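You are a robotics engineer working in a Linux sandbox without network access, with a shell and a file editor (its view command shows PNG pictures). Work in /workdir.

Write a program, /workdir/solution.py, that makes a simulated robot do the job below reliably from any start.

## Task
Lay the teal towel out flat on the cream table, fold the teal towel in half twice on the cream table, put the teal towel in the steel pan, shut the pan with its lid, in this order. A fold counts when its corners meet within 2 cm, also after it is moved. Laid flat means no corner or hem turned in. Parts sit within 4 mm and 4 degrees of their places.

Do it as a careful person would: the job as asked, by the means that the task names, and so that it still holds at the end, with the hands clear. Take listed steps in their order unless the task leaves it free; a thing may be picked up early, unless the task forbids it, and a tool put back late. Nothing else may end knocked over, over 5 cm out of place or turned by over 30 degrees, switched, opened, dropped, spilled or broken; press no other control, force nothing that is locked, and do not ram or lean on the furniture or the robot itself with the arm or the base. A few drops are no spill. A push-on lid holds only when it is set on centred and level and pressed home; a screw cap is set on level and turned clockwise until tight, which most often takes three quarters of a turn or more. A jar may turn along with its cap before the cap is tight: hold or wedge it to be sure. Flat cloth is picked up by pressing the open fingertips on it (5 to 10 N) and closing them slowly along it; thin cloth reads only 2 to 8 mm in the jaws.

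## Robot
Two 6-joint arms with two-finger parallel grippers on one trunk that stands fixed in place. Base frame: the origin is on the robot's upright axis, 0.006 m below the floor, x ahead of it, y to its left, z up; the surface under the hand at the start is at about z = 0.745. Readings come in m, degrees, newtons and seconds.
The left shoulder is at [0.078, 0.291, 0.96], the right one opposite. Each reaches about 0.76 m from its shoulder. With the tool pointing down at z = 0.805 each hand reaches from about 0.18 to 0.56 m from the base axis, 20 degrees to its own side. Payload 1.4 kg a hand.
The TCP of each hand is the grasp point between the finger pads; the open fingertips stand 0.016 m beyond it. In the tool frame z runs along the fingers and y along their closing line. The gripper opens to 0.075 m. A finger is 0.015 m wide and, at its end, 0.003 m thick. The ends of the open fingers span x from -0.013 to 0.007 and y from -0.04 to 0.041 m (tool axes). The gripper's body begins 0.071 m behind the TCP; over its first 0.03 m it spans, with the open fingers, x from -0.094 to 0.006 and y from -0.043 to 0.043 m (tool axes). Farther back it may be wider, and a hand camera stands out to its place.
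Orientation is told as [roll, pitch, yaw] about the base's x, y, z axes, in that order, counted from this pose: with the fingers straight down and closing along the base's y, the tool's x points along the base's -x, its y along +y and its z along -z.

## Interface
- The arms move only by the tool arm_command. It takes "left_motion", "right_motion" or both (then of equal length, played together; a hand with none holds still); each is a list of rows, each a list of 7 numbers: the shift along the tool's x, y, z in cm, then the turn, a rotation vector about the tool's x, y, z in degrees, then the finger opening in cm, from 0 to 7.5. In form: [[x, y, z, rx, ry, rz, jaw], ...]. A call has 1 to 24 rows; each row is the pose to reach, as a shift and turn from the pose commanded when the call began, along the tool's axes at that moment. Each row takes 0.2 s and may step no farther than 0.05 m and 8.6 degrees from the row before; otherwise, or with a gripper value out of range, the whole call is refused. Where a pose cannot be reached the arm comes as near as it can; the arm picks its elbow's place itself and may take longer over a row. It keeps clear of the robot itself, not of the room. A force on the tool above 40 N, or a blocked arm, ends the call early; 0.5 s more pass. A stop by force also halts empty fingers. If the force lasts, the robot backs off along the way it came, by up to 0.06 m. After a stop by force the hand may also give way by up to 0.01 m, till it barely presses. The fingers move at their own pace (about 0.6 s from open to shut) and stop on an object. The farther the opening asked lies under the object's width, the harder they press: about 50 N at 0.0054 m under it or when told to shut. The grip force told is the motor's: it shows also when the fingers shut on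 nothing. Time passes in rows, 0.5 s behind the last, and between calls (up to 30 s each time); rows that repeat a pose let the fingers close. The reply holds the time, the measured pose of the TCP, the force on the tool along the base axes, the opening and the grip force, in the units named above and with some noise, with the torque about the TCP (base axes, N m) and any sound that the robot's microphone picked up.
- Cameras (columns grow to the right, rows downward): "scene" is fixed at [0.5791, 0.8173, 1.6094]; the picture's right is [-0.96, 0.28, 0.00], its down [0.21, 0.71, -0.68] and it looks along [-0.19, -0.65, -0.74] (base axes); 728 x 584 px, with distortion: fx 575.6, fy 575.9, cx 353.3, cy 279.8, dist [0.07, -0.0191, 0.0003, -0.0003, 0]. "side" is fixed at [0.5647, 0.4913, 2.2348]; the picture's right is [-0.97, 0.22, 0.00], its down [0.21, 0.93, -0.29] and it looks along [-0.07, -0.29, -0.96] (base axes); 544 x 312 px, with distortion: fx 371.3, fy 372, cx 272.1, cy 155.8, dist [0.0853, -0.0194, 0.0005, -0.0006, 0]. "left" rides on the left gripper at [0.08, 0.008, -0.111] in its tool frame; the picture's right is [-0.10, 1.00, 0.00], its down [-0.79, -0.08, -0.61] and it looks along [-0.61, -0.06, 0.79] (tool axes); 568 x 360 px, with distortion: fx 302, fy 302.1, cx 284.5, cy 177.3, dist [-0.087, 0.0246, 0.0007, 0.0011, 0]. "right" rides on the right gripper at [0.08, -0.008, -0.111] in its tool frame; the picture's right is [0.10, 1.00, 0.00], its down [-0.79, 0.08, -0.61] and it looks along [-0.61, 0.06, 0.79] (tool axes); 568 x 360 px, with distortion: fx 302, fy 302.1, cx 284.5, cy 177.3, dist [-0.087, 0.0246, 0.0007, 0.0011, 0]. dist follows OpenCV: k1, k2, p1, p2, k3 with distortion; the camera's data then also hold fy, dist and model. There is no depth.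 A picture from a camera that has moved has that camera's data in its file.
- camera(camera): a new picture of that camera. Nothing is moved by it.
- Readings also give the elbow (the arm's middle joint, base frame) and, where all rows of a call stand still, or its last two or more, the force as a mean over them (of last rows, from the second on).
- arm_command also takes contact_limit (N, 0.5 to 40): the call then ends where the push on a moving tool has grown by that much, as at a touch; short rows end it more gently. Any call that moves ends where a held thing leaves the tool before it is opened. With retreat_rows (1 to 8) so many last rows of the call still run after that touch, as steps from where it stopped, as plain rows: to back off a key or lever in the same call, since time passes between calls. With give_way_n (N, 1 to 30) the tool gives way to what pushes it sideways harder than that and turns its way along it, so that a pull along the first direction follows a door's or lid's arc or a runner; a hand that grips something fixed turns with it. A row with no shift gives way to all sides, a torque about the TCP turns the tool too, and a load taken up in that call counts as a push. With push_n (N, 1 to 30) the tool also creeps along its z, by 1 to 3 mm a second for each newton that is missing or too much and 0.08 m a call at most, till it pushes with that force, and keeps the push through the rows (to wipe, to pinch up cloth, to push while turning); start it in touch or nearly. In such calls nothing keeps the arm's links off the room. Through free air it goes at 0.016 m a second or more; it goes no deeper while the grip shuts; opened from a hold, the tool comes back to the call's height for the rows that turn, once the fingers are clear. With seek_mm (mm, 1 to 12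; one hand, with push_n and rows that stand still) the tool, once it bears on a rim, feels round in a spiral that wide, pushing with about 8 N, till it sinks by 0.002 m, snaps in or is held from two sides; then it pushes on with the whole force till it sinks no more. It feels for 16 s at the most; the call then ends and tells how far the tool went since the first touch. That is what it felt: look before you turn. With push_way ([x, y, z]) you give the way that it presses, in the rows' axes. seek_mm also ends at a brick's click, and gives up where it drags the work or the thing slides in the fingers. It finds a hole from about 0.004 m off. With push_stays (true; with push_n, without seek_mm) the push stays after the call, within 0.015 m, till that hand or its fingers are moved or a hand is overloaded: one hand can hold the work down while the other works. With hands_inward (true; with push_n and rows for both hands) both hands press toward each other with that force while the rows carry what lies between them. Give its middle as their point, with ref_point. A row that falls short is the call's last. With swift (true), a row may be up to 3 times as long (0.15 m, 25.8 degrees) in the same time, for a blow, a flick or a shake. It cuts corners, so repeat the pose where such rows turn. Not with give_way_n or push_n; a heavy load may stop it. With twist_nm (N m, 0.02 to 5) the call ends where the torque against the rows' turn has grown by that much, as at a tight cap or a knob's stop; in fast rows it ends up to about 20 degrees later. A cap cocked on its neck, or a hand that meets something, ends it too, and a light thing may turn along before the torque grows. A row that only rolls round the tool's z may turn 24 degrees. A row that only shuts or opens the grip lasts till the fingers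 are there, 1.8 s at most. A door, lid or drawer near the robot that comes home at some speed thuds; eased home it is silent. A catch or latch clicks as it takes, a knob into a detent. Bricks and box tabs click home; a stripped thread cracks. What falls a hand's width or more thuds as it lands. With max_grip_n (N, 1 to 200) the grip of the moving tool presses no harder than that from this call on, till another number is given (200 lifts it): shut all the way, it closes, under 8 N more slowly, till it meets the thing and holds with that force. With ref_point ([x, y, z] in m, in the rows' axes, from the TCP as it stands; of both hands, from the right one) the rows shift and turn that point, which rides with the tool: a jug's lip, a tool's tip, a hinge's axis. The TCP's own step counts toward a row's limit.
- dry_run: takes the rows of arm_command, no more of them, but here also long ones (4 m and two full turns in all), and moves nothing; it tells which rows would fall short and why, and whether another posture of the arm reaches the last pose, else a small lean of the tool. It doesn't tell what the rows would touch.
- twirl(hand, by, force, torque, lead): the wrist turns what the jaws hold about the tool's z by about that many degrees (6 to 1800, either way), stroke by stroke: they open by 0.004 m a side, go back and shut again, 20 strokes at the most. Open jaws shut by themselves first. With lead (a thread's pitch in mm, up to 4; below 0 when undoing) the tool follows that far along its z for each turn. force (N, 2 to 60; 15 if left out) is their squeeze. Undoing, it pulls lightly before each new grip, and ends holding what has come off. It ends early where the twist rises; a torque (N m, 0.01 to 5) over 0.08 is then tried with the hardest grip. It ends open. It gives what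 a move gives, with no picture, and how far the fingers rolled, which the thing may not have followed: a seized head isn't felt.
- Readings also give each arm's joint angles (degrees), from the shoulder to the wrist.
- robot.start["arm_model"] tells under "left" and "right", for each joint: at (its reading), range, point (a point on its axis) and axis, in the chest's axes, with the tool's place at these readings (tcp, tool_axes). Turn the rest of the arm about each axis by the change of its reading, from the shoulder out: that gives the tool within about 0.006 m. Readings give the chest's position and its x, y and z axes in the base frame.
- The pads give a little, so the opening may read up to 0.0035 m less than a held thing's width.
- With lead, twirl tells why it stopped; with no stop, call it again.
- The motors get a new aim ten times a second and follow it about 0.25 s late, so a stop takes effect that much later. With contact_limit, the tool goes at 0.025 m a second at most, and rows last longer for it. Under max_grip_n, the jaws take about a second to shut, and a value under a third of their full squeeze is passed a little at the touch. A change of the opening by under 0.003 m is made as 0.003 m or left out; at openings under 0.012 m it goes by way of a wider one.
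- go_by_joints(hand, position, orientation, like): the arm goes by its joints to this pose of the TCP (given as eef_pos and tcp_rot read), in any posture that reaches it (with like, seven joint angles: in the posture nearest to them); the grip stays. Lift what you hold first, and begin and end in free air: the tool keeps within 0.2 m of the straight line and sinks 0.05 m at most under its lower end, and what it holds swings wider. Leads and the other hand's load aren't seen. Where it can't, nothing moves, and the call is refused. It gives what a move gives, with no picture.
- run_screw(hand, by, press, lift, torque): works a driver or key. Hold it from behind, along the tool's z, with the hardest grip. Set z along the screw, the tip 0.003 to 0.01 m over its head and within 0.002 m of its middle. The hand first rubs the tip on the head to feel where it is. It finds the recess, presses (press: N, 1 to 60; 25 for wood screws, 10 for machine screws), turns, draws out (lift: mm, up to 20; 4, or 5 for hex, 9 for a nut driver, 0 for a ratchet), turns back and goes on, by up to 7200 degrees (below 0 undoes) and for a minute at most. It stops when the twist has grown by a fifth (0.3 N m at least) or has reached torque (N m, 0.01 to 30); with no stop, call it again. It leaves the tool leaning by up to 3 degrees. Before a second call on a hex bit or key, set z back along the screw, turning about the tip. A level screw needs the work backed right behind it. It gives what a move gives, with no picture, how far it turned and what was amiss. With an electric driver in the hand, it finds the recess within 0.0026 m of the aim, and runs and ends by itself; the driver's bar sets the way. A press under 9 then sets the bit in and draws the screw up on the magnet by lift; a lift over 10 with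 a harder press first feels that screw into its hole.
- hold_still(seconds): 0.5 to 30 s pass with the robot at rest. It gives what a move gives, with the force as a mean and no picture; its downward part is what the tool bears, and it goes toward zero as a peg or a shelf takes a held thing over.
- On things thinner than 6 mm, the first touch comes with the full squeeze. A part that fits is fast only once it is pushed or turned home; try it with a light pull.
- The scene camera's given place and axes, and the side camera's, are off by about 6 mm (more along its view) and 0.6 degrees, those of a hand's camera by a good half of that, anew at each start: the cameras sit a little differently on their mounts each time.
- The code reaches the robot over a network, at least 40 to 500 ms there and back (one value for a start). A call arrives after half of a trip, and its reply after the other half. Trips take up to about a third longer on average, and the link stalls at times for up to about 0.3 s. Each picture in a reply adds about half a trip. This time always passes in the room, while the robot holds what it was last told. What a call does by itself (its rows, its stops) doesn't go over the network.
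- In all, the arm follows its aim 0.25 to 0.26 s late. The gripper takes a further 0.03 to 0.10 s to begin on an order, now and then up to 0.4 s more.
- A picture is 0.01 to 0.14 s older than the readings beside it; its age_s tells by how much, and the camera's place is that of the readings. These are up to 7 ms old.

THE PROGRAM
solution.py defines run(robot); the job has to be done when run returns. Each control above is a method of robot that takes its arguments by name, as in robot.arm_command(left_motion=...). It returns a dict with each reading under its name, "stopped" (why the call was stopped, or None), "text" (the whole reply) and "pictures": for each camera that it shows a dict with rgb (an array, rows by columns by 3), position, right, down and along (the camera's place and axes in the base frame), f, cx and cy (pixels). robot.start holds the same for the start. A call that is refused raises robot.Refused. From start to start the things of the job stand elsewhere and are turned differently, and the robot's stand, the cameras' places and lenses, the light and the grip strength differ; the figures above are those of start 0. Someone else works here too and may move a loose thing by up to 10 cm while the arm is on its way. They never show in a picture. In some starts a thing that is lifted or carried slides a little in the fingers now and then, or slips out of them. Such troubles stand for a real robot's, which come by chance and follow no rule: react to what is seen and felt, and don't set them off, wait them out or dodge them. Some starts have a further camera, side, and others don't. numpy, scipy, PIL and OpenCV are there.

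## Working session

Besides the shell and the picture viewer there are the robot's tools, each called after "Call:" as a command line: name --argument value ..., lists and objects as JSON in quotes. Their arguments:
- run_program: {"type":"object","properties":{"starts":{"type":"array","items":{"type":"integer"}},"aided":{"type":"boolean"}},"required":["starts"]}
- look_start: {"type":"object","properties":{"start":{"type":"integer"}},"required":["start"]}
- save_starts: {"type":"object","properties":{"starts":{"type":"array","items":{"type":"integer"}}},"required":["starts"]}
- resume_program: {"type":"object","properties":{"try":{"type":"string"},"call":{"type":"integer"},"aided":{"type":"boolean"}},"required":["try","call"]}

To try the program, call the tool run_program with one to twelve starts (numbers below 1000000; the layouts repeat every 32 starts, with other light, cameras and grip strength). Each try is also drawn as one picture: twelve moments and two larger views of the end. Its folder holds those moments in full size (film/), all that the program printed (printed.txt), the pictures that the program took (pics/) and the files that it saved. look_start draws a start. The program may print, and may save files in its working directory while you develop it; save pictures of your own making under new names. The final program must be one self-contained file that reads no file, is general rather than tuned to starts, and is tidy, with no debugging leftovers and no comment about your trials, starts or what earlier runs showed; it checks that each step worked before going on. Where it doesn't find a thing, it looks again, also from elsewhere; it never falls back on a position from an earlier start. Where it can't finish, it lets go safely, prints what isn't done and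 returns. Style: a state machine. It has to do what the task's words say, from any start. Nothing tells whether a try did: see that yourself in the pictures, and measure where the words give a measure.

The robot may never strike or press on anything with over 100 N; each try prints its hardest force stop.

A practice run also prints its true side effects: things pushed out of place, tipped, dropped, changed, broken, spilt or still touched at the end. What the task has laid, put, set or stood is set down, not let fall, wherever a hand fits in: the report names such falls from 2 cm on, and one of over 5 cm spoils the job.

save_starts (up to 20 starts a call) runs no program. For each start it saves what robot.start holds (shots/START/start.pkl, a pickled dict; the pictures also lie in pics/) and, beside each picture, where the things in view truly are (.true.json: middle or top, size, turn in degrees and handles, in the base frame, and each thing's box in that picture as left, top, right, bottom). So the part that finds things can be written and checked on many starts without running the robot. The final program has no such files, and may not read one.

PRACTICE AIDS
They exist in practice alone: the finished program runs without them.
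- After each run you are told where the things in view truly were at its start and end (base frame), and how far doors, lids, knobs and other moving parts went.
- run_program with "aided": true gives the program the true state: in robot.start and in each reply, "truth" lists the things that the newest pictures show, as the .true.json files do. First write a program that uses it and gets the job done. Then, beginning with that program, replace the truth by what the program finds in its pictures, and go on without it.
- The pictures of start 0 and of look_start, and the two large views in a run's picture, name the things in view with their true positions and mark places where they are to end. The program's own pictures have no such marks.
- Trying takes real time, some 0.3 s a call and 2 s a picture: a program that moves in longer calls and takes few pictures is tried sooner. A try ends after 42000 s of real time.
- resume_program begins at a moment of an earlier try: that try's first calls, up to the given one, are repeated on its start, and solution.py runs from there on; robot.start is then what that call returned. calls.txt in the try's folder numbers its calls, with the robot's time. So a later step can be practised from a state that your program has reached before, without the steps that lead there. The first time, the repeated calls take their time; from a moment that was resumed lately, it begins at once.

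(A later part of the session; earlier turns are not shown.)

```bash
cd /workdir; cat src/80_job.py
```

```text
# ---------------------------------------------------------------- the job

class State(Enum):
    CALIBRATE = auto()
    CLEAR_SITE = auto()
    INSPECT = auto()
    GRAB = auto()
    TAKE_TAIL = auto()
    HAND_OVER = auto()
    STRETCH = auto()
    TAKE_FLAP = auto()
    TAKE_HEM = auto()
    LAY_OUT = auto()
    SMOOTH = auto()
    FOLD_ONCE = auto()
    FOLD_AGAIN = auto()
    CHECK_FOLD = auto()
    STOW = auto()
    CHECK_PAN = auto()
    FETCH_LID = auto()
    SHUT_PAN = auto()
    CHECK_LID = auto()
    FREE_LID = auto()
    RECOVER = auto()
    GIVE_UP = auto()
    DONE = auto()


class Job:
    """The state machine. Each state is the method of its name, which gives the next state."""

    MOST_VISITS, MOST_SECONDS = 120, 7000
    MOST_OFFSET, MOST_SPREAD = 0.0145, 0.018  # between corners, after the first and after the second fold
    LEAST_HANG, DIAGONAL_HANG = 0.27, 0.445

    def __init__(self, robot):
        self.body = Body(robot)
        self.scene = Scene(self.body)
        self.hands = Hands(self.body, self.scene)
        self.lid = Lid(self.body, self.scene, self.hands)
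        self.state = State.CALIBRATE
        self.visits = Counter()
        self.failures = []        # the states that have failed since the last fold, in their order
        self.site = None          # where the towel is worked on
        self.shape = None         # the towel as it was last inspected
        self.folds = 0            # how many folds it should have
        self.holder = None        # the hand that has held it longer
        self.hang = 0.0           # how far it hung from that hand
        self.tails = 0            # how many lowest corners were taken since it was picked up
        self.hems = []            # the long sides by which it has been laid out: 1 the far one, -1 the near one
        self.end = -1             # at which end the four corners were brought together: 1 the left one, -1 the right one
        self.laid = None          # the place of the twice folded towel; its x axis points to the side with the hems
        self.missed = []          # where the towel was last tried to be picked up
        self.smoothed = self.stowed = False

    def run(self):
        while self.state is not State.DONE:
            self.visits[self.state] += 1
            if self.visits[self.state] > self.MOST_VISITS or self.body.readings["t"] > self.MOST_SECONDS + 1000 * self.stowed:
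                self.state = State.GIVE_UP
            try:
                self.state = getattr(self, self.state.name.lower())()
            except StepFailed as failure:
                print(f"{self.state.name}: {failure}")
                self.failures.append(self.state)
                self.state = State.RECOVER

    # ---- helpers

    def both(self, *steps, aside=0.0):
        """Ways for both hands from steps of (x on the site, height, span between the hands), no farther than they reach."""
        def places(x, height, span):
            pair = {hand: self.site.to_base([x, aside + SIDE[hand] * span / 2, height]) for hand in HANDS}
            too_far = x > -0.1 and any(length(pair[hand] - SHOULDER[hand]) > 0.71 for hand in HANDS)
            return places(x - 0.01, height, span) if too_far else pair

        return {hand: np.array([places(*step)[hand] for step in steps]) for hand in HANDS}

    def pointing(self, degrees):
        """Yaws that make held corners point outward, by that angle from straight ahead."""
        return {hand: self.site.yaw + SIDE[hand] * degrees * DEG + self.hands.corner_yaw[hand] for hand in HANDS}

    def outline(self, pictures, height, whole=False):
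        return Outline(pictures, self.scene.table_z + height, self.site.p, 0.65, whole)

    def side_view(self, hand, stack):
        """The same layers as seen from low down beyond their end, where the lowest one shows; None if there is no room."""
        picture = self.scene.low_view(hand, stack.corner, stack.out)
        return picture and Stack(picture, self.scene.table_z + 0.003, stack.corner, stack.out, stack.side)

    def pair_middle(self, hand, corner, out, side, radius=0.05):
        """The outer of two corners that the first fold has brought together, and how far inward of it their middle is."""
        above = Stack(self.scene.close_view(hand, corner), self.scene.table_z + 0.008, corner, out, side, radius)
        corner, offset, low = above.corner, np.ptp(above.corners() @ side), self.side_view(hand, above)
        dbg_pair(above.corner, out, side, offset, low and low.notch())
        if low:
            corner, offset = corner + side * ((low.corner - corner) @ side) / 2, max(offset, low.notch())
        if offset > self.MOST_OFFSET:
            self.folds = 0
            raise StepFailed("the corners of the first fold don't meet")
        return corner, offset / 2

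    def corners_meet(self, shape, hand, in_pan=False):
        """Whether all layers of the twice folded towel end together, beside its last crease and at its open corner."""
        def stack_at(end, slant):
            corner, out = shape.corners[1, end], end * shape.along
            picture = self.scene.close_view(hand, corner, slant * out + 0.1 * shape.across)
            return Stack(picture, self.scene.table_z + 0.018, corner, out, shape.across)

        crease, stack = stack_at(-self.end, 0.0), stack_at(self.end, 0.25)
        low = None if in_pan else self.side_view(hand, stack)
        dbg_stack(spread(stack.corners()), shape, self.end, stack.notch(), low and low.notch(), spread(crease.corners()))
        return spread(crease.corners()) < 0.024 and spread(stack.corners()) < self.MOST_SPREAD and (low or stack).notch() < 0.016

    def begin_anew(self):
        self.folds, self.hems = 0, []
        return State.INSPECT

    def stowing_grips(self, end):
        return [EndGrip("right", end, 4, lean * DEG, self.failures.count(State.STOW)) for lean in (0, 6, -6, 12, -12, 20)]

    def hanging_length(self, hand):
        """How far the towel hangs down from a hand, as the other hand sees it; the scene camera adds depth."""
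        body, tip, other = self.body, self.body.tip(hand), OTHER[hand]
        body.travel({other: np.r_[bearing(tip - SHOULDER[other]), WATCHING]}, JAW_OPEN)
        body.wait(1.0)
        pictures, grid = [body.look(name) for name in ("scene", other)], plan_grid(tip, 0, 0.12, 0.008)
        depth = (grid - tip[:2]) @ unit((tip - pictures[1].camera.p)[:2])
        for drop in np.arange(0.52, 0.15, -0.005):
            afar, close = (sample(p.towel, p.project(at_height(grid, tip[2] - drop))) > 0 for p in pictures)
            if np.sum(close & (afar & (depth < 0.06) | (np.abs(depth + 0.03) < 0.01))) >= 4:
                dbg("hang", mm(drop), mm(tip - true_corners()[true_corners()[:, 2].argmin()]))
                return max(drop, self.LEAST_HANG)
        return self.LEAST_HANG

    # ---- states: getting ready

    def calibrate(self):
        self.scene.calibrate()
        return State.CLEAR_SITE

    def clear_site(self):
        """Choose where to work, and move the lid aside if it is in the way."""
        scene = self.scene
        picture = scene.overview((scene.places["lid"].p + scene.places["pan"].p) / 2)
        self.site = choose_site(scene.table, scene.places["pan"])
        move = self.lid.plan_parking(self.site, self.outline([picture], 0.025, whole=True))
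        if move is None:
            return State.INSPECT
        self.lid.shift(move)
        return State.CLEAR_SITE

    def inspect(self):
        """See how the towel lies, and decide from that what comes next."""
        scene, site = self.scene, self.site
        pictures = [scene.overview(site.p)]
        if self.folds < 2:
            pictures += [scene.view(hand, site.to_base([-0.03, SIDE[hand] * 0.14, 0]), 0.4) for hand in HANDS]
        else:
            pictures += [scene.view("right", self.laid.p, 0.4)]

        def shape_seen(beside=None):
            return Shape(scene.survey(pictures, CLOTH / 2 * 2 ** self.folds, site.p, beside), site.yaw)

        self.shape = shape = shape_seen(scene.places["pan"] if self.folds or self.hems else None)
        dbg_shape(shape)
        self.folds = next((folds for folds in range(self.folds, 0, -1) if shape.is_neat(folds)), 0)
        if self.folds:
            return State.FOLD_AGAIN if self.folds == 1 else State.CHECK_FOLD
        if length(choose_site(scene.table, scene.places["pan"]).p - site.p) > 0.025:
            return State.CLEAR_SITE
        if abs(shape.yaw - site.yaw) < 20 * DEG:
            if not self.smoothed and shape.outline.area > 0.112 and min(shape.widths) < 0.285:
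                return State.SMOOTH
            if shape.is_neat(0):
                return State.FOLD_ONCE
        if abs(shape.yaw - site.yaw) < 45 * DEG and shape.open_hem(self.hems):
            return State.TAKE_HEM
        self.shape = shape_seen()
        return State.GRAB

    # ---- states: spreading the towel

    def grab(self):
        """Pinch the heap where it sticks out and a hand gets at it easily; failing that, anywhere."""
        outline, hands = self.shape.outline, self.hands
        tips = [outline.tip(heading(angle)) for angle in np.arange(0, 360, 30) * DEG]
        inner = [(spot, None) for spot in outline.cells[::len(outline.cells) // 40 + 1] if outline.angle_at(spot, 0.025) > 6]

        def cost(option):
            hand, (spot, out) = option
            crowding = max(0.0, 0.06 - abs(outside(self.scene.places["pan"], OUTER_HALF, spot)))
            overhang = max(0.0, outside(self.scene.table, TABLE_HALF, spot) + 0.02)
            return (0.1 * outline.angle_at(spot) + (out is None) + abs(length(spot - SHOULDER[hand][:2]) - 0.36)
                    + 5 * (crowding + overhang + max(0.0, 0.26 - spot[0]))
                    + 0.6 * sum(length(spot - tried) < 0.05 for tried in self.missed))

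        for hand, (spot, out) in sorted(itertools.product(HANDS, tips + inner), key=cost):
            if hands.gets_at(hand, spot if out is None else spot - 0.04 * out):
                self.missed.append(spot)
                self.body.travel({OTHER[hand]: rest_posture(OTHER[hand], 10 * DEG)})
                if out is None:
                    hands.pinch_spot(hand, spot)
                else:
                    hands.pinch_tip(hand, spot, out)
                self.holder, self.tails, self.missed, self.hems = hand, 0, [], []
                return State.TAKE_TAIL
        raise StepFailed("the towel is out of reach")

    def take_tail(self):
        """Let the towel hang, trail its lowest corner out on the table, and pinch that with the other hand."""
        body, hands, site, hand, other = self.body, self.hands, self.site, self.holder, OTHER[self.holder]
        side, shoulder = SIDE[hand], SHOULDER[hand][:2]
        homeward = np.clip(-side * site.p[1] - 0.03, 0, 0.12)
        start, end = site.to_base([[-0.04, side * (y + homeward), 0] for y in (-0.17, 0.2)])[:, :2]
        start = shoulder + (start - shoulder) * min(1.0, 0.6 / length(start - shoulder))
        way, middle = unit(end - start), 0.65 * start + 0.35 * end
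        hands.carry({hand: [body.tip(hand) + UP * 0.05] + [at_height(middle, site.p[2] + z) for z in (0.36, 0.57)]},
                    0.5, self.pointing(135))
        self.hang = self.hanging_length(hand)
        body.travel({other: rest_posture(other, 15 * DEG)})
        travel = np.linspace(0, length(end - start), 4)
        heights = np.sqrt(np.maximum((self.hang + np.array([0.04, -0.03, -0.035, -0.035])) ** 2 - travel ** 2, 0.12 ** 2))
        path = np.column_stack([start + travel[:, None] * way, site.p[2] + heights])
        hands.carry({hand: np.vstack([path, at_height(end, site.p[2] + min(heights[-1], 0.19))])}, 0.6)

        def tail():
            return self.outline([self.scene.view(other, start + 0.08 * way, 0.33)], CLOTH, whole=True).tip(-way)

        self.tails += 1
        if self.hang > self.DIAGONAL_HANG or self.tails > 1:
            tip, out = tail()
            if length(tip - end) > 0.27:
                hands.pinch_lone_tip(other, tip, out)
                return State.STRETCH
        hands.carry({hand: [at_height(end + 0.02 * way, site.p[2] + 0.035)]})
        hands.let_go({hand: UP * 0.12})
        body.travel({hand: rest_posture(hand, 15 * DEG)}, JAW_OPEN)
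        hands.pinch_lone_tip(other, *tail())
        self.holder = other
        return State.TAKE_TAIL

    def hand_over(self):
        """Go on with the corner just taken, and give up the older grip."""
        old, new = self.holder, OTHER[self.holder]
        side = SIDE[old]
        self.hands.carry({new: self.site.to_base([[-0.04, -side * 0.05, 0.36]]),
                          old: self.site.to_base([[-0.04, side * 0.15, 0.36 - 0.4 * self.hang]])}, yaws=self.pointing(135))
        self.hands.let_go({old: self.site.axes @ [0, side * 0.09, 0.03]})
        self.body.travel({old: rest_posture(old, 10 * DEG)}, JAW_OPEN)
        self.holder = new
        return State.TAKE_TAIL

    def stretch(self):
        """Pull the towel taut between the hands: the span tells whether they hold opposite corners."""
        self.hands.carry(self.both((-0.06, 0.28, 0.3), (-0.11, 0.3, 0.36)), yaws=self.pointing(110))
        span = self.hands.tighten(0.55)
        dbg("span", span)
        if span > 0.465:
            return State.TAKE_FLAP
        if self.tails < 5:
            return State.HAND_OVER
        raise StepFailed("the hands don't get hold of opposite corners")

    def take_flap(self):
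        """Lay the towel down along its diagonal, and move one hand to the corner of the half that lies on top."""
        body, site = self.body, self.site
        span = length(body.tip("left") - body.tip("right"))
        self.hands.carry(self.both((-0.13, 0.25, span), (-0.03, 0.18, span), (0.14, 0.04, span)))
        pictures = [body.look(name) for name in HANDS + ("scene",)]
        outline, ends = self.outline(pictures, CLOTH), {hand: body.tip(hand)[:2] for hand in HANDS}
        along = unit(ends["left"] - ends["right"])
        outs = {hand: unit(leftward(along) + SIDE[hand] * 0.25 * along) for hand in HANDS}
        tips = {hand: sum(ends.values()) / 2 + 0.185 * leftward(along) + SIDE[hand] * 0.097 * along for hand in HANDS}
        for hand in HANDS:
            with suppress(StepFailed):
                corner = outline.corner(outs[hand], tips[hand], 0.08)
                if np.all(length(outline.cut_off - corner) > 0.012):
                    tips[hand] = corner

        def contrast(hand):
            way = unit(ends[OTHER[hand]] - SIDE[hand] * 0.03 * along - tips[hand])
            return sum(hem_contrast(p, site.p[2] + 1.5 * CLOTH, tips[hand] + 0.14 * way, tips[hand] + 0.24 * way) for p in pictures)

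        hand = max(HANDS, key=contrast)
        dbg("contrast", np.array([contrast(h) for h in HANDS], float))
        self.hands.let_go({hand: site.axes @ [0, SIDE[hand] * 0.03, 0.1]})
        self.hands.pinch_tip(hand, tips[hand], outs[hand])
        self.hems = [-1]
        return State.LAY_OUT

    def take_hem(self):
        """Pinch both corners of a long side that lies open."""
        hem = self.shape.open_hem(self.hems)
        self.hems.append(hem)
        for hand in HANDS:
            out = unit(hem * self.shape.across + SIDE[hand] * self.shape.along)
            self.hands.pinch_tip(hand, self.shape.corners[hem, SIDE[hand]], out)
        return State.LAY_OUT

    def lay_out(self):
        """Let the towel hang from a long side, draw it out over the table, and smooth the held corners."""
        hands, hem = self.hands, self.hems[-1]
        hands.carry(self.both((0, 0.2, 0.31), (0.03 - 0.14 * hem, 0.34, 0.33)), 0.6, self.pointing(90 - 45 * hem))
        span = hands.tighten(0.47)
        dbg("span", span)
        if not 0.33 < span < 0.43:
            raise StepFailed("the hands don't hold a long side")
        steps = ((-0.21, 0.3), (-0.2, 0.26), (-0.12, 0.23), (-0.02, 0.185), (0.075, 0.1), (0.15, 0.02))
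        hands.carry(self.both(*[(0.035 + x * hem, height, span) for x, height in steps]), 0.5)
        hands.put_down({hand: (self.site.axes @ [hem * 0.03, SIDE[hand] * 0.025, 0])[:2] for hand in HANDS})
        self.smoothed = False
        return State.INSPECT

    def smooth(self):
        """Draw the corners of one long side outward, which takes the last ridges out."""
        shape = self.shape
        side = 1 if self.site.from_base(at_height(shape.centre, 0))[0] < 0.01 else -1
        self.hands.smooth({hand: shape.corners[side, SIDE[hand]] - 0.022 * (side * shape.across + SIDE[hand] * shape.along) for hand in HANDS},
                          {hand: 0.035 * side * shape.across + 0.012 * SIDE[hand] * shape.along for hand in HANDS})
        self.smoothed = True
        return State.INSPECT

    # ---- states: folding

    def fold_once(self):
        """Lift the towel by the middles of its short sides, so that it hangs doubled, and draw it down on the table."""
        body, hands, site, corners = self.body, self.hands, self.site, self.shape.corners
        for hand in HANDS:
            hands.pinch_middle(hand, corners[-1, SIDE[hand]], corners[1, SIDE[hand]])
        span = length(body.tip("left") - body.tip("right"))
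        room = {name: outside(place, OUTER_HALF, border(site.p, site.yaw, TOWEL_HALF)).min()
                for name, place in self.scene.places.items()}
        aside = -max(0.0, min(0.065 - room["lid"], room["pan"] - 0.012)) if site.p[1] > -0.05 else max(0.0, room["lid"] - 0.01)
        hands.carry(self.both((0.02, 0.12, span), (0.07, 0.2, span), aside=aside), 0.5,
                    {hand: site.yaw - SIDE[hand] * np.pi / 2 for hand in HANDS})
        span = hands.tighten(0.46)
        # While the hems land, the fingers point ahead; else the upper layer, on the inside of the bend, comes out longer.
        steps = np.array([(0.14, 0.17, 80), (0.13, 0.14, 80), (0.06, 0.112, 80), (0.01, 0.075, 65), (-0.04, 0.035, 45), (-0.09, 0.02, 28)])
        nearer = np.clip(site.p[0] - 0.415, 0, 0.05)
        hands.carry(self.both(*[(x - nearer, height, span) for x, height, _ in steps], aside=aside), 0.4,
                    tipping=np.outer(steps[:, 2] * DEG, -site.axes[:, 1]))
        body.move({hand: [(None, 0.025), (None, 0.04)] + [(body.aimed_pose(hand).shifted(site.axes @ [x, SIDE[hand] * 0.005, z]), 0.04)
                                                          for x, z in ((-0.008, 0.02), (-0.008, 0.05), (0.02, 0.12))] for hand in HANDS}, 0.4)
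        self.folds, self.failures = 1, []
        return State.INSPECT

    def plan_second_fold(self):
        """The grip, how far it drags the towel so that the hands can work at the other end, and its tilt there."""
        hands, corners, options = self.hands, self.shape.corners, []
        for hand, lean in itertools.product(HANDS, (0, 6, -6, 12, 20)):
            grip = EndGrip(hand, int(SIDE[hand]), 2, lean * DEG, self.failures.count(State.FOLD_AGAIN))
            out = unit(corners[1, grip.end] - corners[1, -grip.end])
            inward = grip.end * leftward(out)
            if hands.can_take(grip, corners[1, grip.end] + inward * grip.from_corner, out):
                for drag in np.arange(0.03, 0.36, 0.01):
                    corner = corners[1, -grip.end] + out * drag
                    crease = corner + out * TOWEL_HALF[1] + np.outer(np.linspace(0, TOWEL_HALF[0], 8), inward)
                    room = min(outside(place, OUTER_HALF, crease).min() for place in self.scene.places.values())
                    cost = 1.5 * abs(lean) + 600 * max(0.0, 0.012 - room) + 10 * drag
                    options += [(cost + (tilt + 40) ** 2 / 35, grip, out, inward, corner, tilt) for tilt in range(-40, -9, 5)]
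        for _, grip, out, inward, corner, tilt in sorted(options, key=lambda option: option[0]):
            if hands.can_lay(grip, corner + inward * grip.from_corner - 0.005 * out, 0.024, bearing(out), tilt) and any(
                    hands.can_take(stowing, corner + inward * stowing.from_corner + 0.01 * out, -out)
                    for stowing in self.stowing_grips(-grip.end)):
                return grip, out, corner, tilt
        raise StepFailed("the towel lies out of reach for the second fold")

    def fold_again(self):
        """Lay one end of the doubled towel on the other, which the free hand watches."""
        body, scene, hands, corners = self.body, self.scene, self.hands, self.shape.corners
        grip, out, target, tilt = self.plan_second_fold()
        hand, other, inward, angle = grip.hand, OTHER[grip.hand], grip.end * leftward(out), bearing(out)

        def lower_corner(near):
            return self.outline([scene.without_walls(body.look(other))], 1.5 * CLOTH).corner(-out - inward, near, 0.11)

        corner, upper_middle = self.pair_middle(hand, corners[1, grip.end], out, -inward)
        scene.view(other, corners[1, -grip.end] + 0.03 * out, 0.3)
        corner, edge = hands.take_end(grip, corner, out)
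        dbg_held(hand, out)
        # How far the other end follows a short pull tells how deep the fingers hold the towel.
        before, start = lower_corner(corners[1, -grip.end]), body.tip(hand)[:2]
        taut = (start + out * 0.04, 0.02, angle, grip.TILT)
        hands.carry_end(grip, [(start, 0.025, angle, grip.TILT), taut], 0.5)
        depth = (edge + lower_corner(before) - before - body.tip(hand)[:2]) @ out
        dbg("fold2", hand, round(grip.lean / DEG), tilt, mm(target), "depth", mm(depth), "aside", mm((start - corner) @ inward), "open", body.opening(hand))
        if not 0.007 < depth < 0.0215:
            hands.drop_end(hand, out)
            raise StepFailed("the fingers hold too much or too little of the end")
        top = (target + inward * grip.from_corner + out * 0.3, 0.21, angle, 0)
        hands.carry_end(grip, [taut, (0.7 * taut[0] + 0.3 * top[0], 0.11, angle, 20), top], 0.5)
        target, lower_middle = self.pair_middle(other, target, -out, -inward, 0.11)
        body.travel({other: rest_posture(other, 10 * DEG)})
        goal = target + inward * ((start - corner) @ inward + lower_middle - upper_middle + 0.004) + out * (depth - 0.013)
        hands.carry_end(grip, [top] + [(goal + out * way, height, angle, share * tilt) for way, height, share in
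                                       ((0.128, 0.14, 0.6), (0.048, 0.07, 1), (0.013, 0.04, 1), (0, 0.024, 1))], 0.4)
        dbg_held(hand, out)
        hands.release(hand, -out, ((0, 0.01), (0, 0.01), (0.02, 0.014), (0.025, 0.08)), 0.03)
        self.folds, self.failures, self.end = 2, [], -grip.end
        self.laid = level_pose(target + TOWEL_HALF / 2 @ [inward, out], scene.table_z, bearing(-inward))
        return State.INSPECT

    def check_fold(self):
        return State.STOW if self.corners_meet(self.shape, HANDS[self.end < 0]) else self.begin_anew()

    # ---- states: the pan

    def plan_stowing(self, pan):
        """The grip as it is over the pan, the towel's place in the pan, and the steps that lay it there.

        The towel hangs from near its corner, so it is drawn down along its diagonal.
        """
        easiest = bearing(pan.p - SHOULDER["right"]) + self.end * 17 * DEG
        options = itertools.product(range(-20, 41, 5), range(0, 41, 10), easiest + wrap(pan.yaw + np.array([0, np.pi]) - easiest))
        for lean, tilt, yaw in sorted(options, key=lambda o: abs(o[0]) + 0.7 * abs(o[1] - 30) + abs(o[2] - easiest)):
            grip, place = EndGrip("right", self.end, 4, lean * DEG), level_pose(pan.p, pan.p[2], yaw)
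            last = 0.052 - 0.0006 * (30 - tilt)
            steps = [(place.to_base([x, self.end * y, 0])[:2], height, yaw + self.end * 73 * DEG, slope) for x, y, height, slope in
                     ((0, -0.05, 0.32, 0), (-0.026, -0.127, 0.235, -25), (-0.007, -0.085, 0.175, -25),
                      (0.029, 0, 0.09, tilt / 2), (0.05, last, 0.03, tilt))]
            if self.hands.can_lay(grip, *steps[-1]):
                with suppress(StepFailed):
                    self.hands.end_poses(grip, steps)
                    return grip, place, steps
        raise StepFailed("the hand finds no way into the pan")

    def stow(self):
        """Carry the folded towel by its open end, and lay it down along the pan."""
        body, hands, corner, out = self.body, self.hands, self.shape.corners[1, self.end], self.end * self.shape.along
        body.travel({"left": rest_posture("left", 30 * DEG)})
        grip, place, steps = self.plan_stowing(self.scene.find("pan"))
        takes = [take for take in self.stowing_grips(self.end) if hands.can_take(take, corner - self.shape.across * take.from_corner, out)]
        if not takes:
            raise StepFailed("the folded towel lies out of reach")
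        dbg("stow", takes[0].lean / DEG, grip.lean / DEG, steps[-1][3], round(place.yaw / DEG))
        hands.take_end(takes[0], corner, out)
        dbg_end("up", bearing(out))
        start, first = body.tip("right")[:2], bearing(out)
        lifted = (start - 0.02 * out, 0.3, first, 12)
        hands.carry_end(takes[0], [(start, 0.025, first, grip.TILT), (lifted[0], 0.12, first, 22), lifted, steps[0]], 0.5)
        if self.scene.has_moved("pan"):
            grip, place, steps = self.plan_stowing(self.scene.places["pan"])
        hands.carry_end(grip, steps, 0.5)
        hands.release("right", heading(steps[-1][2]), ((0, 0), (0.012, 0), (0.024, 0.012), (0.03, 0.06)), 0.04)
        dbg_end("laid", place.yaw + self.end * np.pi / 2)
        self.laid = place
        return State.CHECK_PAN

    def check_pan(self):
        """All of the towel has to lie inside the pan, still folded."""
        scene = self.scene
        pan = scene.find("pan")
        pictures = [scene.without_walls(scene.view("right", pan.p + self.laid.axes[:, 0] * x, 0.42)) for x in (-0.05, 0.06)]
        shape = Shape(self.outline(pictures, 2 * CLOTH), self.laid.yaw)
        dbg_shape(shape)
        dbg("inpan", mm(self.laid.from_base(at_height(shape.centre, 0))[:2] * [1, self.end]), round(wrap(shape.yaw - self.laid.yaw) / DEG) * self.end, len(shape.outline.cut_off))
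        self.stowed = outside(pan, OUTER_HALF, shape.outline.cells).max() < 0 and 0.024 < shape.outline.area < 0.038 and self.corners_meet(shape, "right", True)
        return State.FETCH_LID if self.stowed else self.begin_anew()

    def fetch_lid(self):
        """Bring the lid to where one hand can take it to the pan with ease."""
        self.scene.find("lid")
        direct = self.lid.plan_to_pan()
        if direct and (direct.cost < 0.8 or direct.hand == self.scene.nearer_hand(direct.goal.p)):
            return State.SHUT_PAN
        self.lid.shift(self.lid.plan_relay())
        return State.FETCH_LID

    def shut_pan(self):
        self.body.travel({"left": rest_posture("left", 30 * DEG)})
        self.scene.find("pan")
        move = self.lid.plan_to_pan()
        if move is None:
            return State.FETCH_LID
        self.lid.shut(move)
        return State.CHECK_LID

    def check_lid(self):
        """The lid was felt to sink home; see that it has stayed there, and take the hands clear."""
        knob = self.lid.knob_over_pan()
        dbg_final()
        if knob is not None and length((knob - self.scene.places["pan"].p)[:2]) > 0.025:
            return State.FREE_LID
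        for hand in HANDS:
            self.body.draw_in(hand)
        return State.DONE

    def free_lid(self):
        """If the lid has come to lie on the pan without being seated, take it back to the table."""
        knob = None if self.lid.lies_on_table() else self.lid.knob_over_pan()
        if knob is not None:
            pan = self.scene.places["pan"].p
            self.lid.take_off(knob, pan + 0.39 * unit(at_height([0.4, 0.1] - pan[:2], 0)))
        return State.FETCH_LID

    # ---- states: when something went wrong

    def recover(self):
        """Put down what is held, draw the arms in, and go on from what has been done so far."""
        self.free_hands()
        if self.scene.table is None:
            return State.CALIBRATE
        if self.stowed:
            return State.FREE_LID
        failed = self.failures[-1]
        if self.failures.count(failed) % 3 == 0:
            self.begin_anew()
        if self.folds == 0:
            return State.CLEAR_SITE
        return failed if failed is State.CHECK_PAN else State.INSPECT

    def give_up(self):
        self.free_hands()
        steps = ("lay the towel out flat and fold it", "fold it again", "put it in the pan", "shut the pan")
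        print("Not done: " + "; ".join(steps[self.folds + self.stowed:]))
        return State.DONE

    def free_hands(self):
        """First the empty hands, so that they are out of the way of the others."""
        body = self.body
        holding = [hand for hand in HANDS if body.holds(hand)]
        self.withdraw([hand for hand in HANDS if hand not in holding])
        with suppress(StepFailed):
            if holding and body.opening(holding[0]) > Lid.KNOB_WIDTHS[0]:
                self.lid.put_back(holding[0])
            elif holding:
                self.put_back(holding)
        self.withdraw(holding)

    def raised(self, hand, height):
        """The place of the fingertips, if they rise to at least that height."""
        tip = self.body.tip(hand)
        return at_height(tip, max(tip[2], self.scene.table_z + height))

    def withdraw(self, hands):
        for hand in hands:
            with suppress(StepFailed):
                self.hands.let_go({hand: self.raised(hand, 0.16) - self.body.tip(hand)})
        for hand in hands:
            self.body.draw_in(hand)

    def put_back(self, holding):
        """Lay the towel down on the site."""
        ways = self.both(*(((0, 0.45, -0.2), (0, 0.03, 0.26)) if len(holding) == 1 else
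                           ((-0.02, 0.3, 0.24), (0.02, 0.03, 0.24))))
        self.hands.carry({hand: np.vstack([self.raised(hand, 0.1), ways[hand]]) for hand in holding}, 0.5)


def run(robot):
    Job(robot).run()
```

```bash
cd /workdir; cat src/00_head.py src/70_cloth.py src/37_stack.py
```

```text
"""Spread a towel, fold it twice, lay it in a pan and shut the pan with its lid.

The job is a state machine (class Job, at the end). Every state looks before it acts, and the
state after it checks the result. Lengths are in metres, in the base frame; angles are in
radians unless a name or a comment says degrees.
"""
import itertools
from collections import Counter
from contextlib import suppress
from dataclasses import dataclass
from enum import Enum, auto
from functools import cached_property

import cv2
import numpy as np
from scipy import ndimage
from scipy.optimize import least_squares
from scipy.spatial.transform import Rotation

HANDS = ("left", "right")
OTHER = {"left": "right", "right": "left"}
SIDE = {"left": 1.0, "right": -1.0}
DEG = np.pi / 180
UP = np.array([0.0, 0.0, 1.0])


# ---------------------------------------------------------------- handling cloth

def finger_pose(point, axes, out, jaw):
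    """The pose that has the tip of the finger on the side out at the point."""
    return tip_pose(point, axes).shifted(-axes[:, 1] * np.sign(axes[:2, 1] @ out) * (jaw / 2 + 0.003))


@dataclass
class EndGrip:
    """A grip across an end (1 the left one, -1 the right one) of a folded towel, near its open corner."""
    hand: str
    end: int
    layers: int
    lean: float
    attempt: int = 0

    TILT = 28

    @property
    def from_corner(self):
        return 0.048 if self.layers == 2 else 0.027

    @property
    def sweep(self):
        """How far inward of the edge the outer finger ends; no attempt is like the one before."""
        return ((0.032, 0.022, 0.027) if self.layers == 2 else (0.038, 0.044, 0.034))[self.attempt % 3]

    def is_full(self, opening):
        """Whether the fingers hold all layers, and none of them doubled."""
        return 0.0032 < opening < 0.0055 if self.layers == 2 else 0.0108 < opening < 0.018

    def axes(self, out_angle, tilt):
        """For an end that points that way; tilt (degrees) points the fingers into the towel."""
        return tool_axes(out_angle - self.end * np.pi / 2, self.lean, -self.end * tilt * DEG)

    def closing(self, edge, out, z):
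        """The poses through which the outer finger sweeps the table while the fingers close."""
        first_tilt = self.TILT if self.layers == 2 else 12
        return [finger_pose(at_height(edge + out * beyond, z), self.axes(bearing(out), tilt), out, jaw)
                for beyond, tilt, jaw in np.linspace((0.012, first_tilt, JAW_OPEN), (-self.sweep, self.TILT, 0.0), 9)]


class Hands:
    """Pinching, carrying and letting go of cloth."""

    PINCH_JAW, HOVER, SQUEEZE = 0.045, 0.09, 40
    FIRM, THICK = 0.0022, 0.0068  # openings: of a sure pinch, of a wad

    def __init__(self, body, scene):
        self.body, self.scene = body, scene
        self.corner_yaw = dict.fromkeys(HANDS, np.pi)  # each hand's yaw, from the way in which its corner points

    def fits(self, hand, pose, jaw):
        return (all(self.body.reaches(hand, pose.shifted(UP * rise)) for rise in (-0.015, 0.04))
                and self.scene.gap_to_things(pose, jaw) > 0.006)

    def grip_pose(self, hand, spot, yaw, freedom=90):
        """A pose with both fingertips on the spot, as near to that yaw, or else to its opposite, as can be."""
        point = at_height(spot, self.scene.floor(spot))
        options = itertools.product((0, 180), range(-freedom, freedom + 1, 15), range(-32, 41, 4))
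        for flip, swerve, lean in sorted(options, key=lambda o: 0.1 * o[0] + abs(o[1]) + 2.5 * abs(o[2])):
            pose = tip_pose(point, tool_axes(yaw + (flip + swerve) * DEG, lean * DEG))
            if self.fits(hand, pose, self.PINCH_JAW) and all(
                    self.body.has_room(hand, pose.shifted(-back * pose.axes[:, 2])) for back in (0, self.HOVER)):
                return pose
        raise StepFailed("a part of the towel is out of reach")

    def gets_at(self, hand, spot):
        point, yaw = at_height(spot, self.scene.floor(spot)), bearing(spot - SHOULDER[hand][:2])
        return any(self.fits(hand, tip_pose(point, tool_axes(yaw, lean * DEG)), self.PINCH_JAW) for lean in range(-32, 41, 8))

    def hover(self, hand, grip, height=CLOTH):
        """Bring the open hand over a grip, and see the towel from there."""
        spot = grip.to_base(TIP)
        self.body.go_to(hand, grip.shifted(-self.HOVER * grip.axes[:, 2]), JAW_OPEN)
        return Outline([self.body.look(hand)], spot[2] + height - CLOTH / 2, spot, 0.3)

    def press(self, hand, poses, jaw, force=8):
        """Press the open fingertips on the table, shut them slowly while going through the poses, and rise a little."""
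        body, grip = self.body, poses[0]
        push = {"push_way": (-grip.axes[2]).tolist(), "max_grip_n": self.SQUEEZE}
        body.go_to(hand, grip.shifted(UP * 0.04), jaw)
        body.sink(hand, grip, jaw, (0.025, 0.016, 0.008, 0.0))
        body.play({hand: [(None, jaw)] * 4}, push_n=force, **push)
        offset = body.aimed_pose(hand).p - grip.p
        rows = [(pose.shifted(offset), opening) for pose, opening in zip(poses, np.linspace(jaw, 0, len(poses)))][1:]
        for _ in range(3):
            if body.play({hand: rows}, push_n=force + 6, **push):  # more, so that they don't ride up
                break
            rows = [(None, body.opening(hand) / 2), (None, 0.0), (None, 0.0)]
        self.ease_off(hand, poses[-1].p[2] + 0.025)

    def pinch(self, hand, grip):
        self.press(hand, [grip] * 9, self.PINCH_JAW)
        return self.body.opening(hand) > self.FIRM

    def ease_off(self, hand, z, jaw=0.0):
        """Rise from a press, which has moved the aim down by an unknown way."""
        body = self.body
        goal = Pose(at_height(body.pose(hand).p, z), body.aimed_pose(hand).axes)
        body.aim[hand] = Pose(at_height(body.aim[hand].p, body.read_pose(hand).p[2] - 0.015), body.aim[hand].axes)
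        for _ in range(3):
            body.move({hand: [(goal, jaw)]}, 0.4)
            if body.pose(hand).p[2] > z - 0.008:
                break

    def carrying_pose(self, hand, point, yaw, tip_over):
        """As near to that yaw as the wrist turns, and higher than the point if a thing is in the way."""
        radial = bearing(point - SHOULDER[hand])
        axes = turn(tip_over) @ tool_axes(radial + np.clip(wrap(yaw - radial), -100 * DEG, 100 * DEG))
        for rise in np.arange(0, 0.1, 0.01):
            pose = self.body.reaching_pose(hand, point + UP * rise, axes)
            if self.scene.gap_to_things(pose, 0.05) > 0.008:
                break
        return pose

    def carry(self, ways, speed=0.7, yaws=None, tipping=None):
        """Take the fingertips through points, turning each hand to its yaw by the end.

        The hands are upright, unless tipping gives a rotation vector for each point.
        """
        body, paths = self.body, {}
        for hand, way in ways.items():
            points = refined(np.vstack([body.aimed_pose(hand).to_base(TIP), way]))
            tips = np.zeros_like(points) if tipping is None else refined(np.vstack([np.zeros(3), tipping]))
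            radial = bearing(points[[0, -1]] - SHOULDER[hand])
            ends = np.array([body.yaw(hand), body.yaw(hand) if yaws is None else yaws[hand]])
            turning = np.linspace(*(radial + wrap(ends - radial)), len(points) + 1)[1:]
            paths[hand] = [self.carrying_pose(hand, *step) for step in zip(points, turning, tips)]
        self.guide(paths, speed)

    def end_poses(self, grip, steps):
        """The poses for steps of (place, height, way in which the gripped end points, tilt in degrees)."""
        rows = refined(np.array([np.r_[xy, self.scene.table_z + height, angle, tilt] for xy, height, angle, tilt in steps]))
        return [self.body.reaching_pose(grip.hand, row[:3], grip.axes(*row[3:])) for row in rows]

    def carry_end(self, grip, steps, speed):
        self.guide({grip.hand: self.end_poses(grip, steps)}, speed)

    def guide(self, paths, speed):
        """Go through poses without losing what is held. Where an arm falls short of one, go on to the next."""
        body = self.body
        held = [hand for hand in HANDS if body.holds(hand)]
        while all(paths.values()):
            done = body.move({hand: [(pose, None) for pose in path] for hand, path in paths.items()}, speed)
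            if not all(map(body.holds, held)):
                raise StepFailed("something slipped out of the fingers")
            if done:
                return
            if body.readings["stopped"]:
                raise StepFailed("an arm was held up")
            passed = max(np.argmin([length(pose.p - body.pose(hand).p) for pose in path]) for hand, path in paths.items())
            paths = {hand: path[passed + 1:] for hand, path in paths.items()}

    def tighten(self, most):
        """Part the hands until the towel between them holds them back; gives the span that keeps it just taut."""
        body = self.body
        while True:
            aimed = body.aimed_pose("left").to_base(TIP) - body.aimed_pose("right").to_base(TIP)
            span = length(body.tip("left") - body.tip("right"))
            if length(aimed) > min(most, span + 0.02):
                return span + 0.008
            parted = body.play({hand: [(body.aimed_pose(hand).shifted(SIDE[hand] * 0.007 * unit(aimed)), None)] for hand in HANDS})
            if not parted or not all(map(body.holds, HANDS)):
                raise StepFailed("the towel slipped")

    def let_go(self, aways, jaw=0.05):
        """Open these hands and take each away by its shift."""
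        body = self.body
        body.move({hand: [(None, jaw / 2), (None, jaw), (body.aimed_pose(hand).shifted(away / 3), jaw)]
                   for hand, away in aways.items()}, 0.4)
        self.carry({hand: [body.tip(hand) + away * 2 / 3] for hand, away in aways.items()})

    def put_down(self, strokes, first_jaw=0.0, last_jaw=PINCH_JAW):
        """Lower the fingertips onto the cloth, open them there while each hand makes its stroke, and rise."""
        body, paths = self.body, {}
        for hand, stroke in strokes.items():
            pose = body.aimed_pose(hand)
            sunk = self.scene.floor(body.tip(hand)) - 0.003 - pose.to_base(TIP)[2]
            paths[hand] = [(pose, None)]
            for share in np.linspace(0, 1, 7):
                step, jaw = pose.shifted(at_height(share * stroke, sunk)), np.interp(share, (0, 0.7), (first_jaw, last_jaw))
                paths[hand].append((step if self.scene.gap_to_things(step, jaw) > 0.003 else paths[hand][-1][0], jaw))
        body.play(paths, 0.4)
        body.move({hand: [(path[-1][0].shifted(UP * rise), None) for rise in (0.02, 0.1)] for hand, path in paths.items()}, 0.6)

    def pinch_spot(self, hand, spot):
        grip = self.grip_pose(hand, spot, bearing(spot - SHOULDER[hand][:2]))
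        self.hover(hand, grip)
        if not self.pinch(hand, grip):
            raise StepFailed("the fingers didn't get hold of the towel")

    def pinch_tip(self, hand, tip, out):
        """Pinch a corner that sticks out, looking again from just above it; gives the corner as last seen."""
        for inset, twist in ((0.04, 0), (0.047, 0), (0.04, 45), (0.045, 90)):
            for _ in range(3):
                seen = tip
                tip, out = self.hover(hand, self.grip_pose(hand, tip - out * inset, bearing(-out))).tip(out, tip)
                if length(tip - seen) < 0.02:
                    break
            if self.pinch(hand, self.grip_pose(hand, tip - out * inset, bearing(-out) + twist * DEG)):
                self.corner_yaw[hand] = self.body.yaw(hand) - bearing(out)
                return tip, out
        raise StepFailed("the fingers didn't get hold of a corner")

    def pinch_lone_tip(self, hand, tip, out):
        """As pinch_tip; if other layers come with the corner, draw it out from under them and pinch it anew."""
        tip, out = self.pinch_tip(hand, tip, out)
        if self.body.opening(hand) > self.THICK:
            self.put_down({hand: 0.03 * out}, 0.03)
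            tip, out = self.hover(hand, self.grip_pose(hand, tip - 0.02 * out, bearing(-out))).tip(out, tip)
            self.smooth({hand: tip - 0.014 * out}, {hand: 0.05 * out})
            self.pinch_tip(hand, tip + 0.03 * out, out)

    def pinch_middle(self, hand, near, far):
        """Pinch the hem halfway between two corners."""
        along = unit(far - near)
        out = SIDE[hand] * leftward(along)
        for inset in (0.017, 0.022):
            outline = self.hover(hand, self.grip_pose(hand, (near + far) / 2 - inset * out, bearing(-out), 0))
            near, far = outline.corner(out - along, near), outline.corner(out + along, far)
            spot = outline.edge(out, (near + far) / 2 + 0.0025 * along) - inset * out
            if self.pinch(hand, self.grip_pose(hand, spot, bearing(-out), 0)):
                return
        raise StepFailed("the fingers didn't get hold of a hem")

    def smooth(self, spots, strokes):
        """Set the fingertips on these spots of the towel and draw them along."""
        for hand, spot in spots.items():
            grip = self.grip_pose(hand, spot, bearing(spot - SHOULDER[hand][:2]))
            self.body.go_to(hand, grip.shifted(UP * 0.04), 0.01)
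        self.put_down(strokes, 0.01, 0.01)

    def can_take(self, grip, edge, out):
        return all(self.fits(grip.hand, pose, JAW_OPEN) for pose in grip.closing(edge, out, self.scene.table_z)[::8])

    def can_lay(self, grip, place, height, angle, tilt):
        return self.fits(grip.hand, tip_pose(at_height(place, self.scene.table_z + height), grip.axes(angle, tilt)), 0.04)

    def take_end(self, grip, corner, out):
        """Close the fingers across an end, one under all layers and one on top; gives the corner and the edge as seen."""
        body, hand, inward = self.body, grip.hand, grip.end * leftward(out)
        spot = at_height(corner + inward * grip.from_corner, self.scene.table_z)
        outline = self.hover(hand, tip_pose(spot, grip.axes(bearing(out), 0)), grip.layers * CLOTH * 0.7)
        corner = outline.corner(out - inward, corner)
        edge = outline.edge(out, corner + inward * grip.from_corner)
        self.press(hand, grip.closing(edge, out, spot[2]), JAW_OPEN, 6)
        dbg("took", grip.layers, body.opening(hand))
        if not grip.is_full(body.opening(hand)):
            self.drop_end(hand, out)
            raise StepFailed("the fingers didn't get hold of all layers")
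        return corner, edge

    def drop_end(self, hand, out):
        self.let_go({hand: at_height(0.045 * out, 0.06)})

    def release(self, hand, way, steps, jaw):
        """Open the fingers, and take them through steps of (distance that way, rise)."""
        pose = self.body.aimed_pose(hand)
        self.body.move({hand: [(pose.shifted(at_height(ahead * way, rise)), jaw) for ahead, rise in steps]}, 0.25)
        self.carry({hand: [self.body.tip(hand) + UP * 0.05]})


# ---------------------------------------------------------------- measuring a fold

def spread(points):
    """The largest distance between any two points."""
    return length(points[:, None] - points).max()


class Stack:
    """Layers that end in a corner, which points between the ways out and side, as one picture shows them."""

    CELL, CLEAR_STEP = 0.001, 0.06

    def __init__(self, picture, z, near, out, side, radius=0.05):
        inward = np.arange(-0.025, 0.075, self.CELL)
        self.out, self.side = out, side
        self.corner = Outline([picture], z, near, radius + 0.07).corner(out + side, near, radius)
        self.grid = self.corner - inward[:, None, None] * side - inward[None, :, None] * out
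        pixels = picture.project(at_height(self.grid, z))
        self.cloth, self.grey = sample(picture.towel, pixels) > 0.5, sample(picture.grey, pixels)
        self.cells = self.grid[ndimage.binary_erosion(self.cloth)]
        if len(self.cells) < 1000:
            raise StepFailed("the towel isn't where it was expected")

    def sticking_out(self, *shares):
        """The outermost corners, seen along ways between side (share 0) and out (share 1)."""
        return self.cells[[np.argmax(self.cells @ (share * self.out + (1 - share) * self.side)) for share in shares]]

    def notch(self):
        """How far to the side other layers stand out beyond the one that shows farthest out."""
        return np.ptp(self.sticking_out(0.15, 0.8) @ self.side)

    def top_corner(self):
        """Where the top layer's two edges meet; each shows as a step up from its own shadow."""
        score = (self.last_edges(self.cloth, self.grey) + 0.02) * (self.last_edges(self.cloth.T, self.grey.T).T + 0.02)
        return self.grid[np.unravel_index(score[:70, :70].argmax(), (70, 70))]

    def corners(self):
        return np.vstack([self.top_corner(), self.sticking_out(0.25, 0.5, 0.75)])

    def last_edges(self, cloth, grey):
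        """For each cell, how clearly an edge runs down its column from there, with no other edge farther in."""
        step = np.roll(grey, -2, axis=1) - np.roll(grey, 1, axis=1)
        step -= np.maximum(ndimage.median_filter(step, (3, 13)), 0)
        step = np.where(np.roll(cloth, 3, axis=1), step / self.CLEAR_STEP, 1.0)
        step = np.clip(np.where(cloth, step, 0), -1.5, 1.5)
        lines = np.max([np.mean([np.roll(step, (-down, -round(slant * down)), axis=(0, 1)) for down in range(2, 24)], axis=0)
                        for slant in np.arange(-0.3, 0.31, 0.075)], axis=0)
        lines = np.interp(lines, (0.2, 0.7, 1.5), (0, 0.8, 1))
        lines[:, 72:] = 0
        return lines * (1 - np.max([np.roll(lines, -shift, axis=1) for shift in range(7, 28)], axis=0))
```

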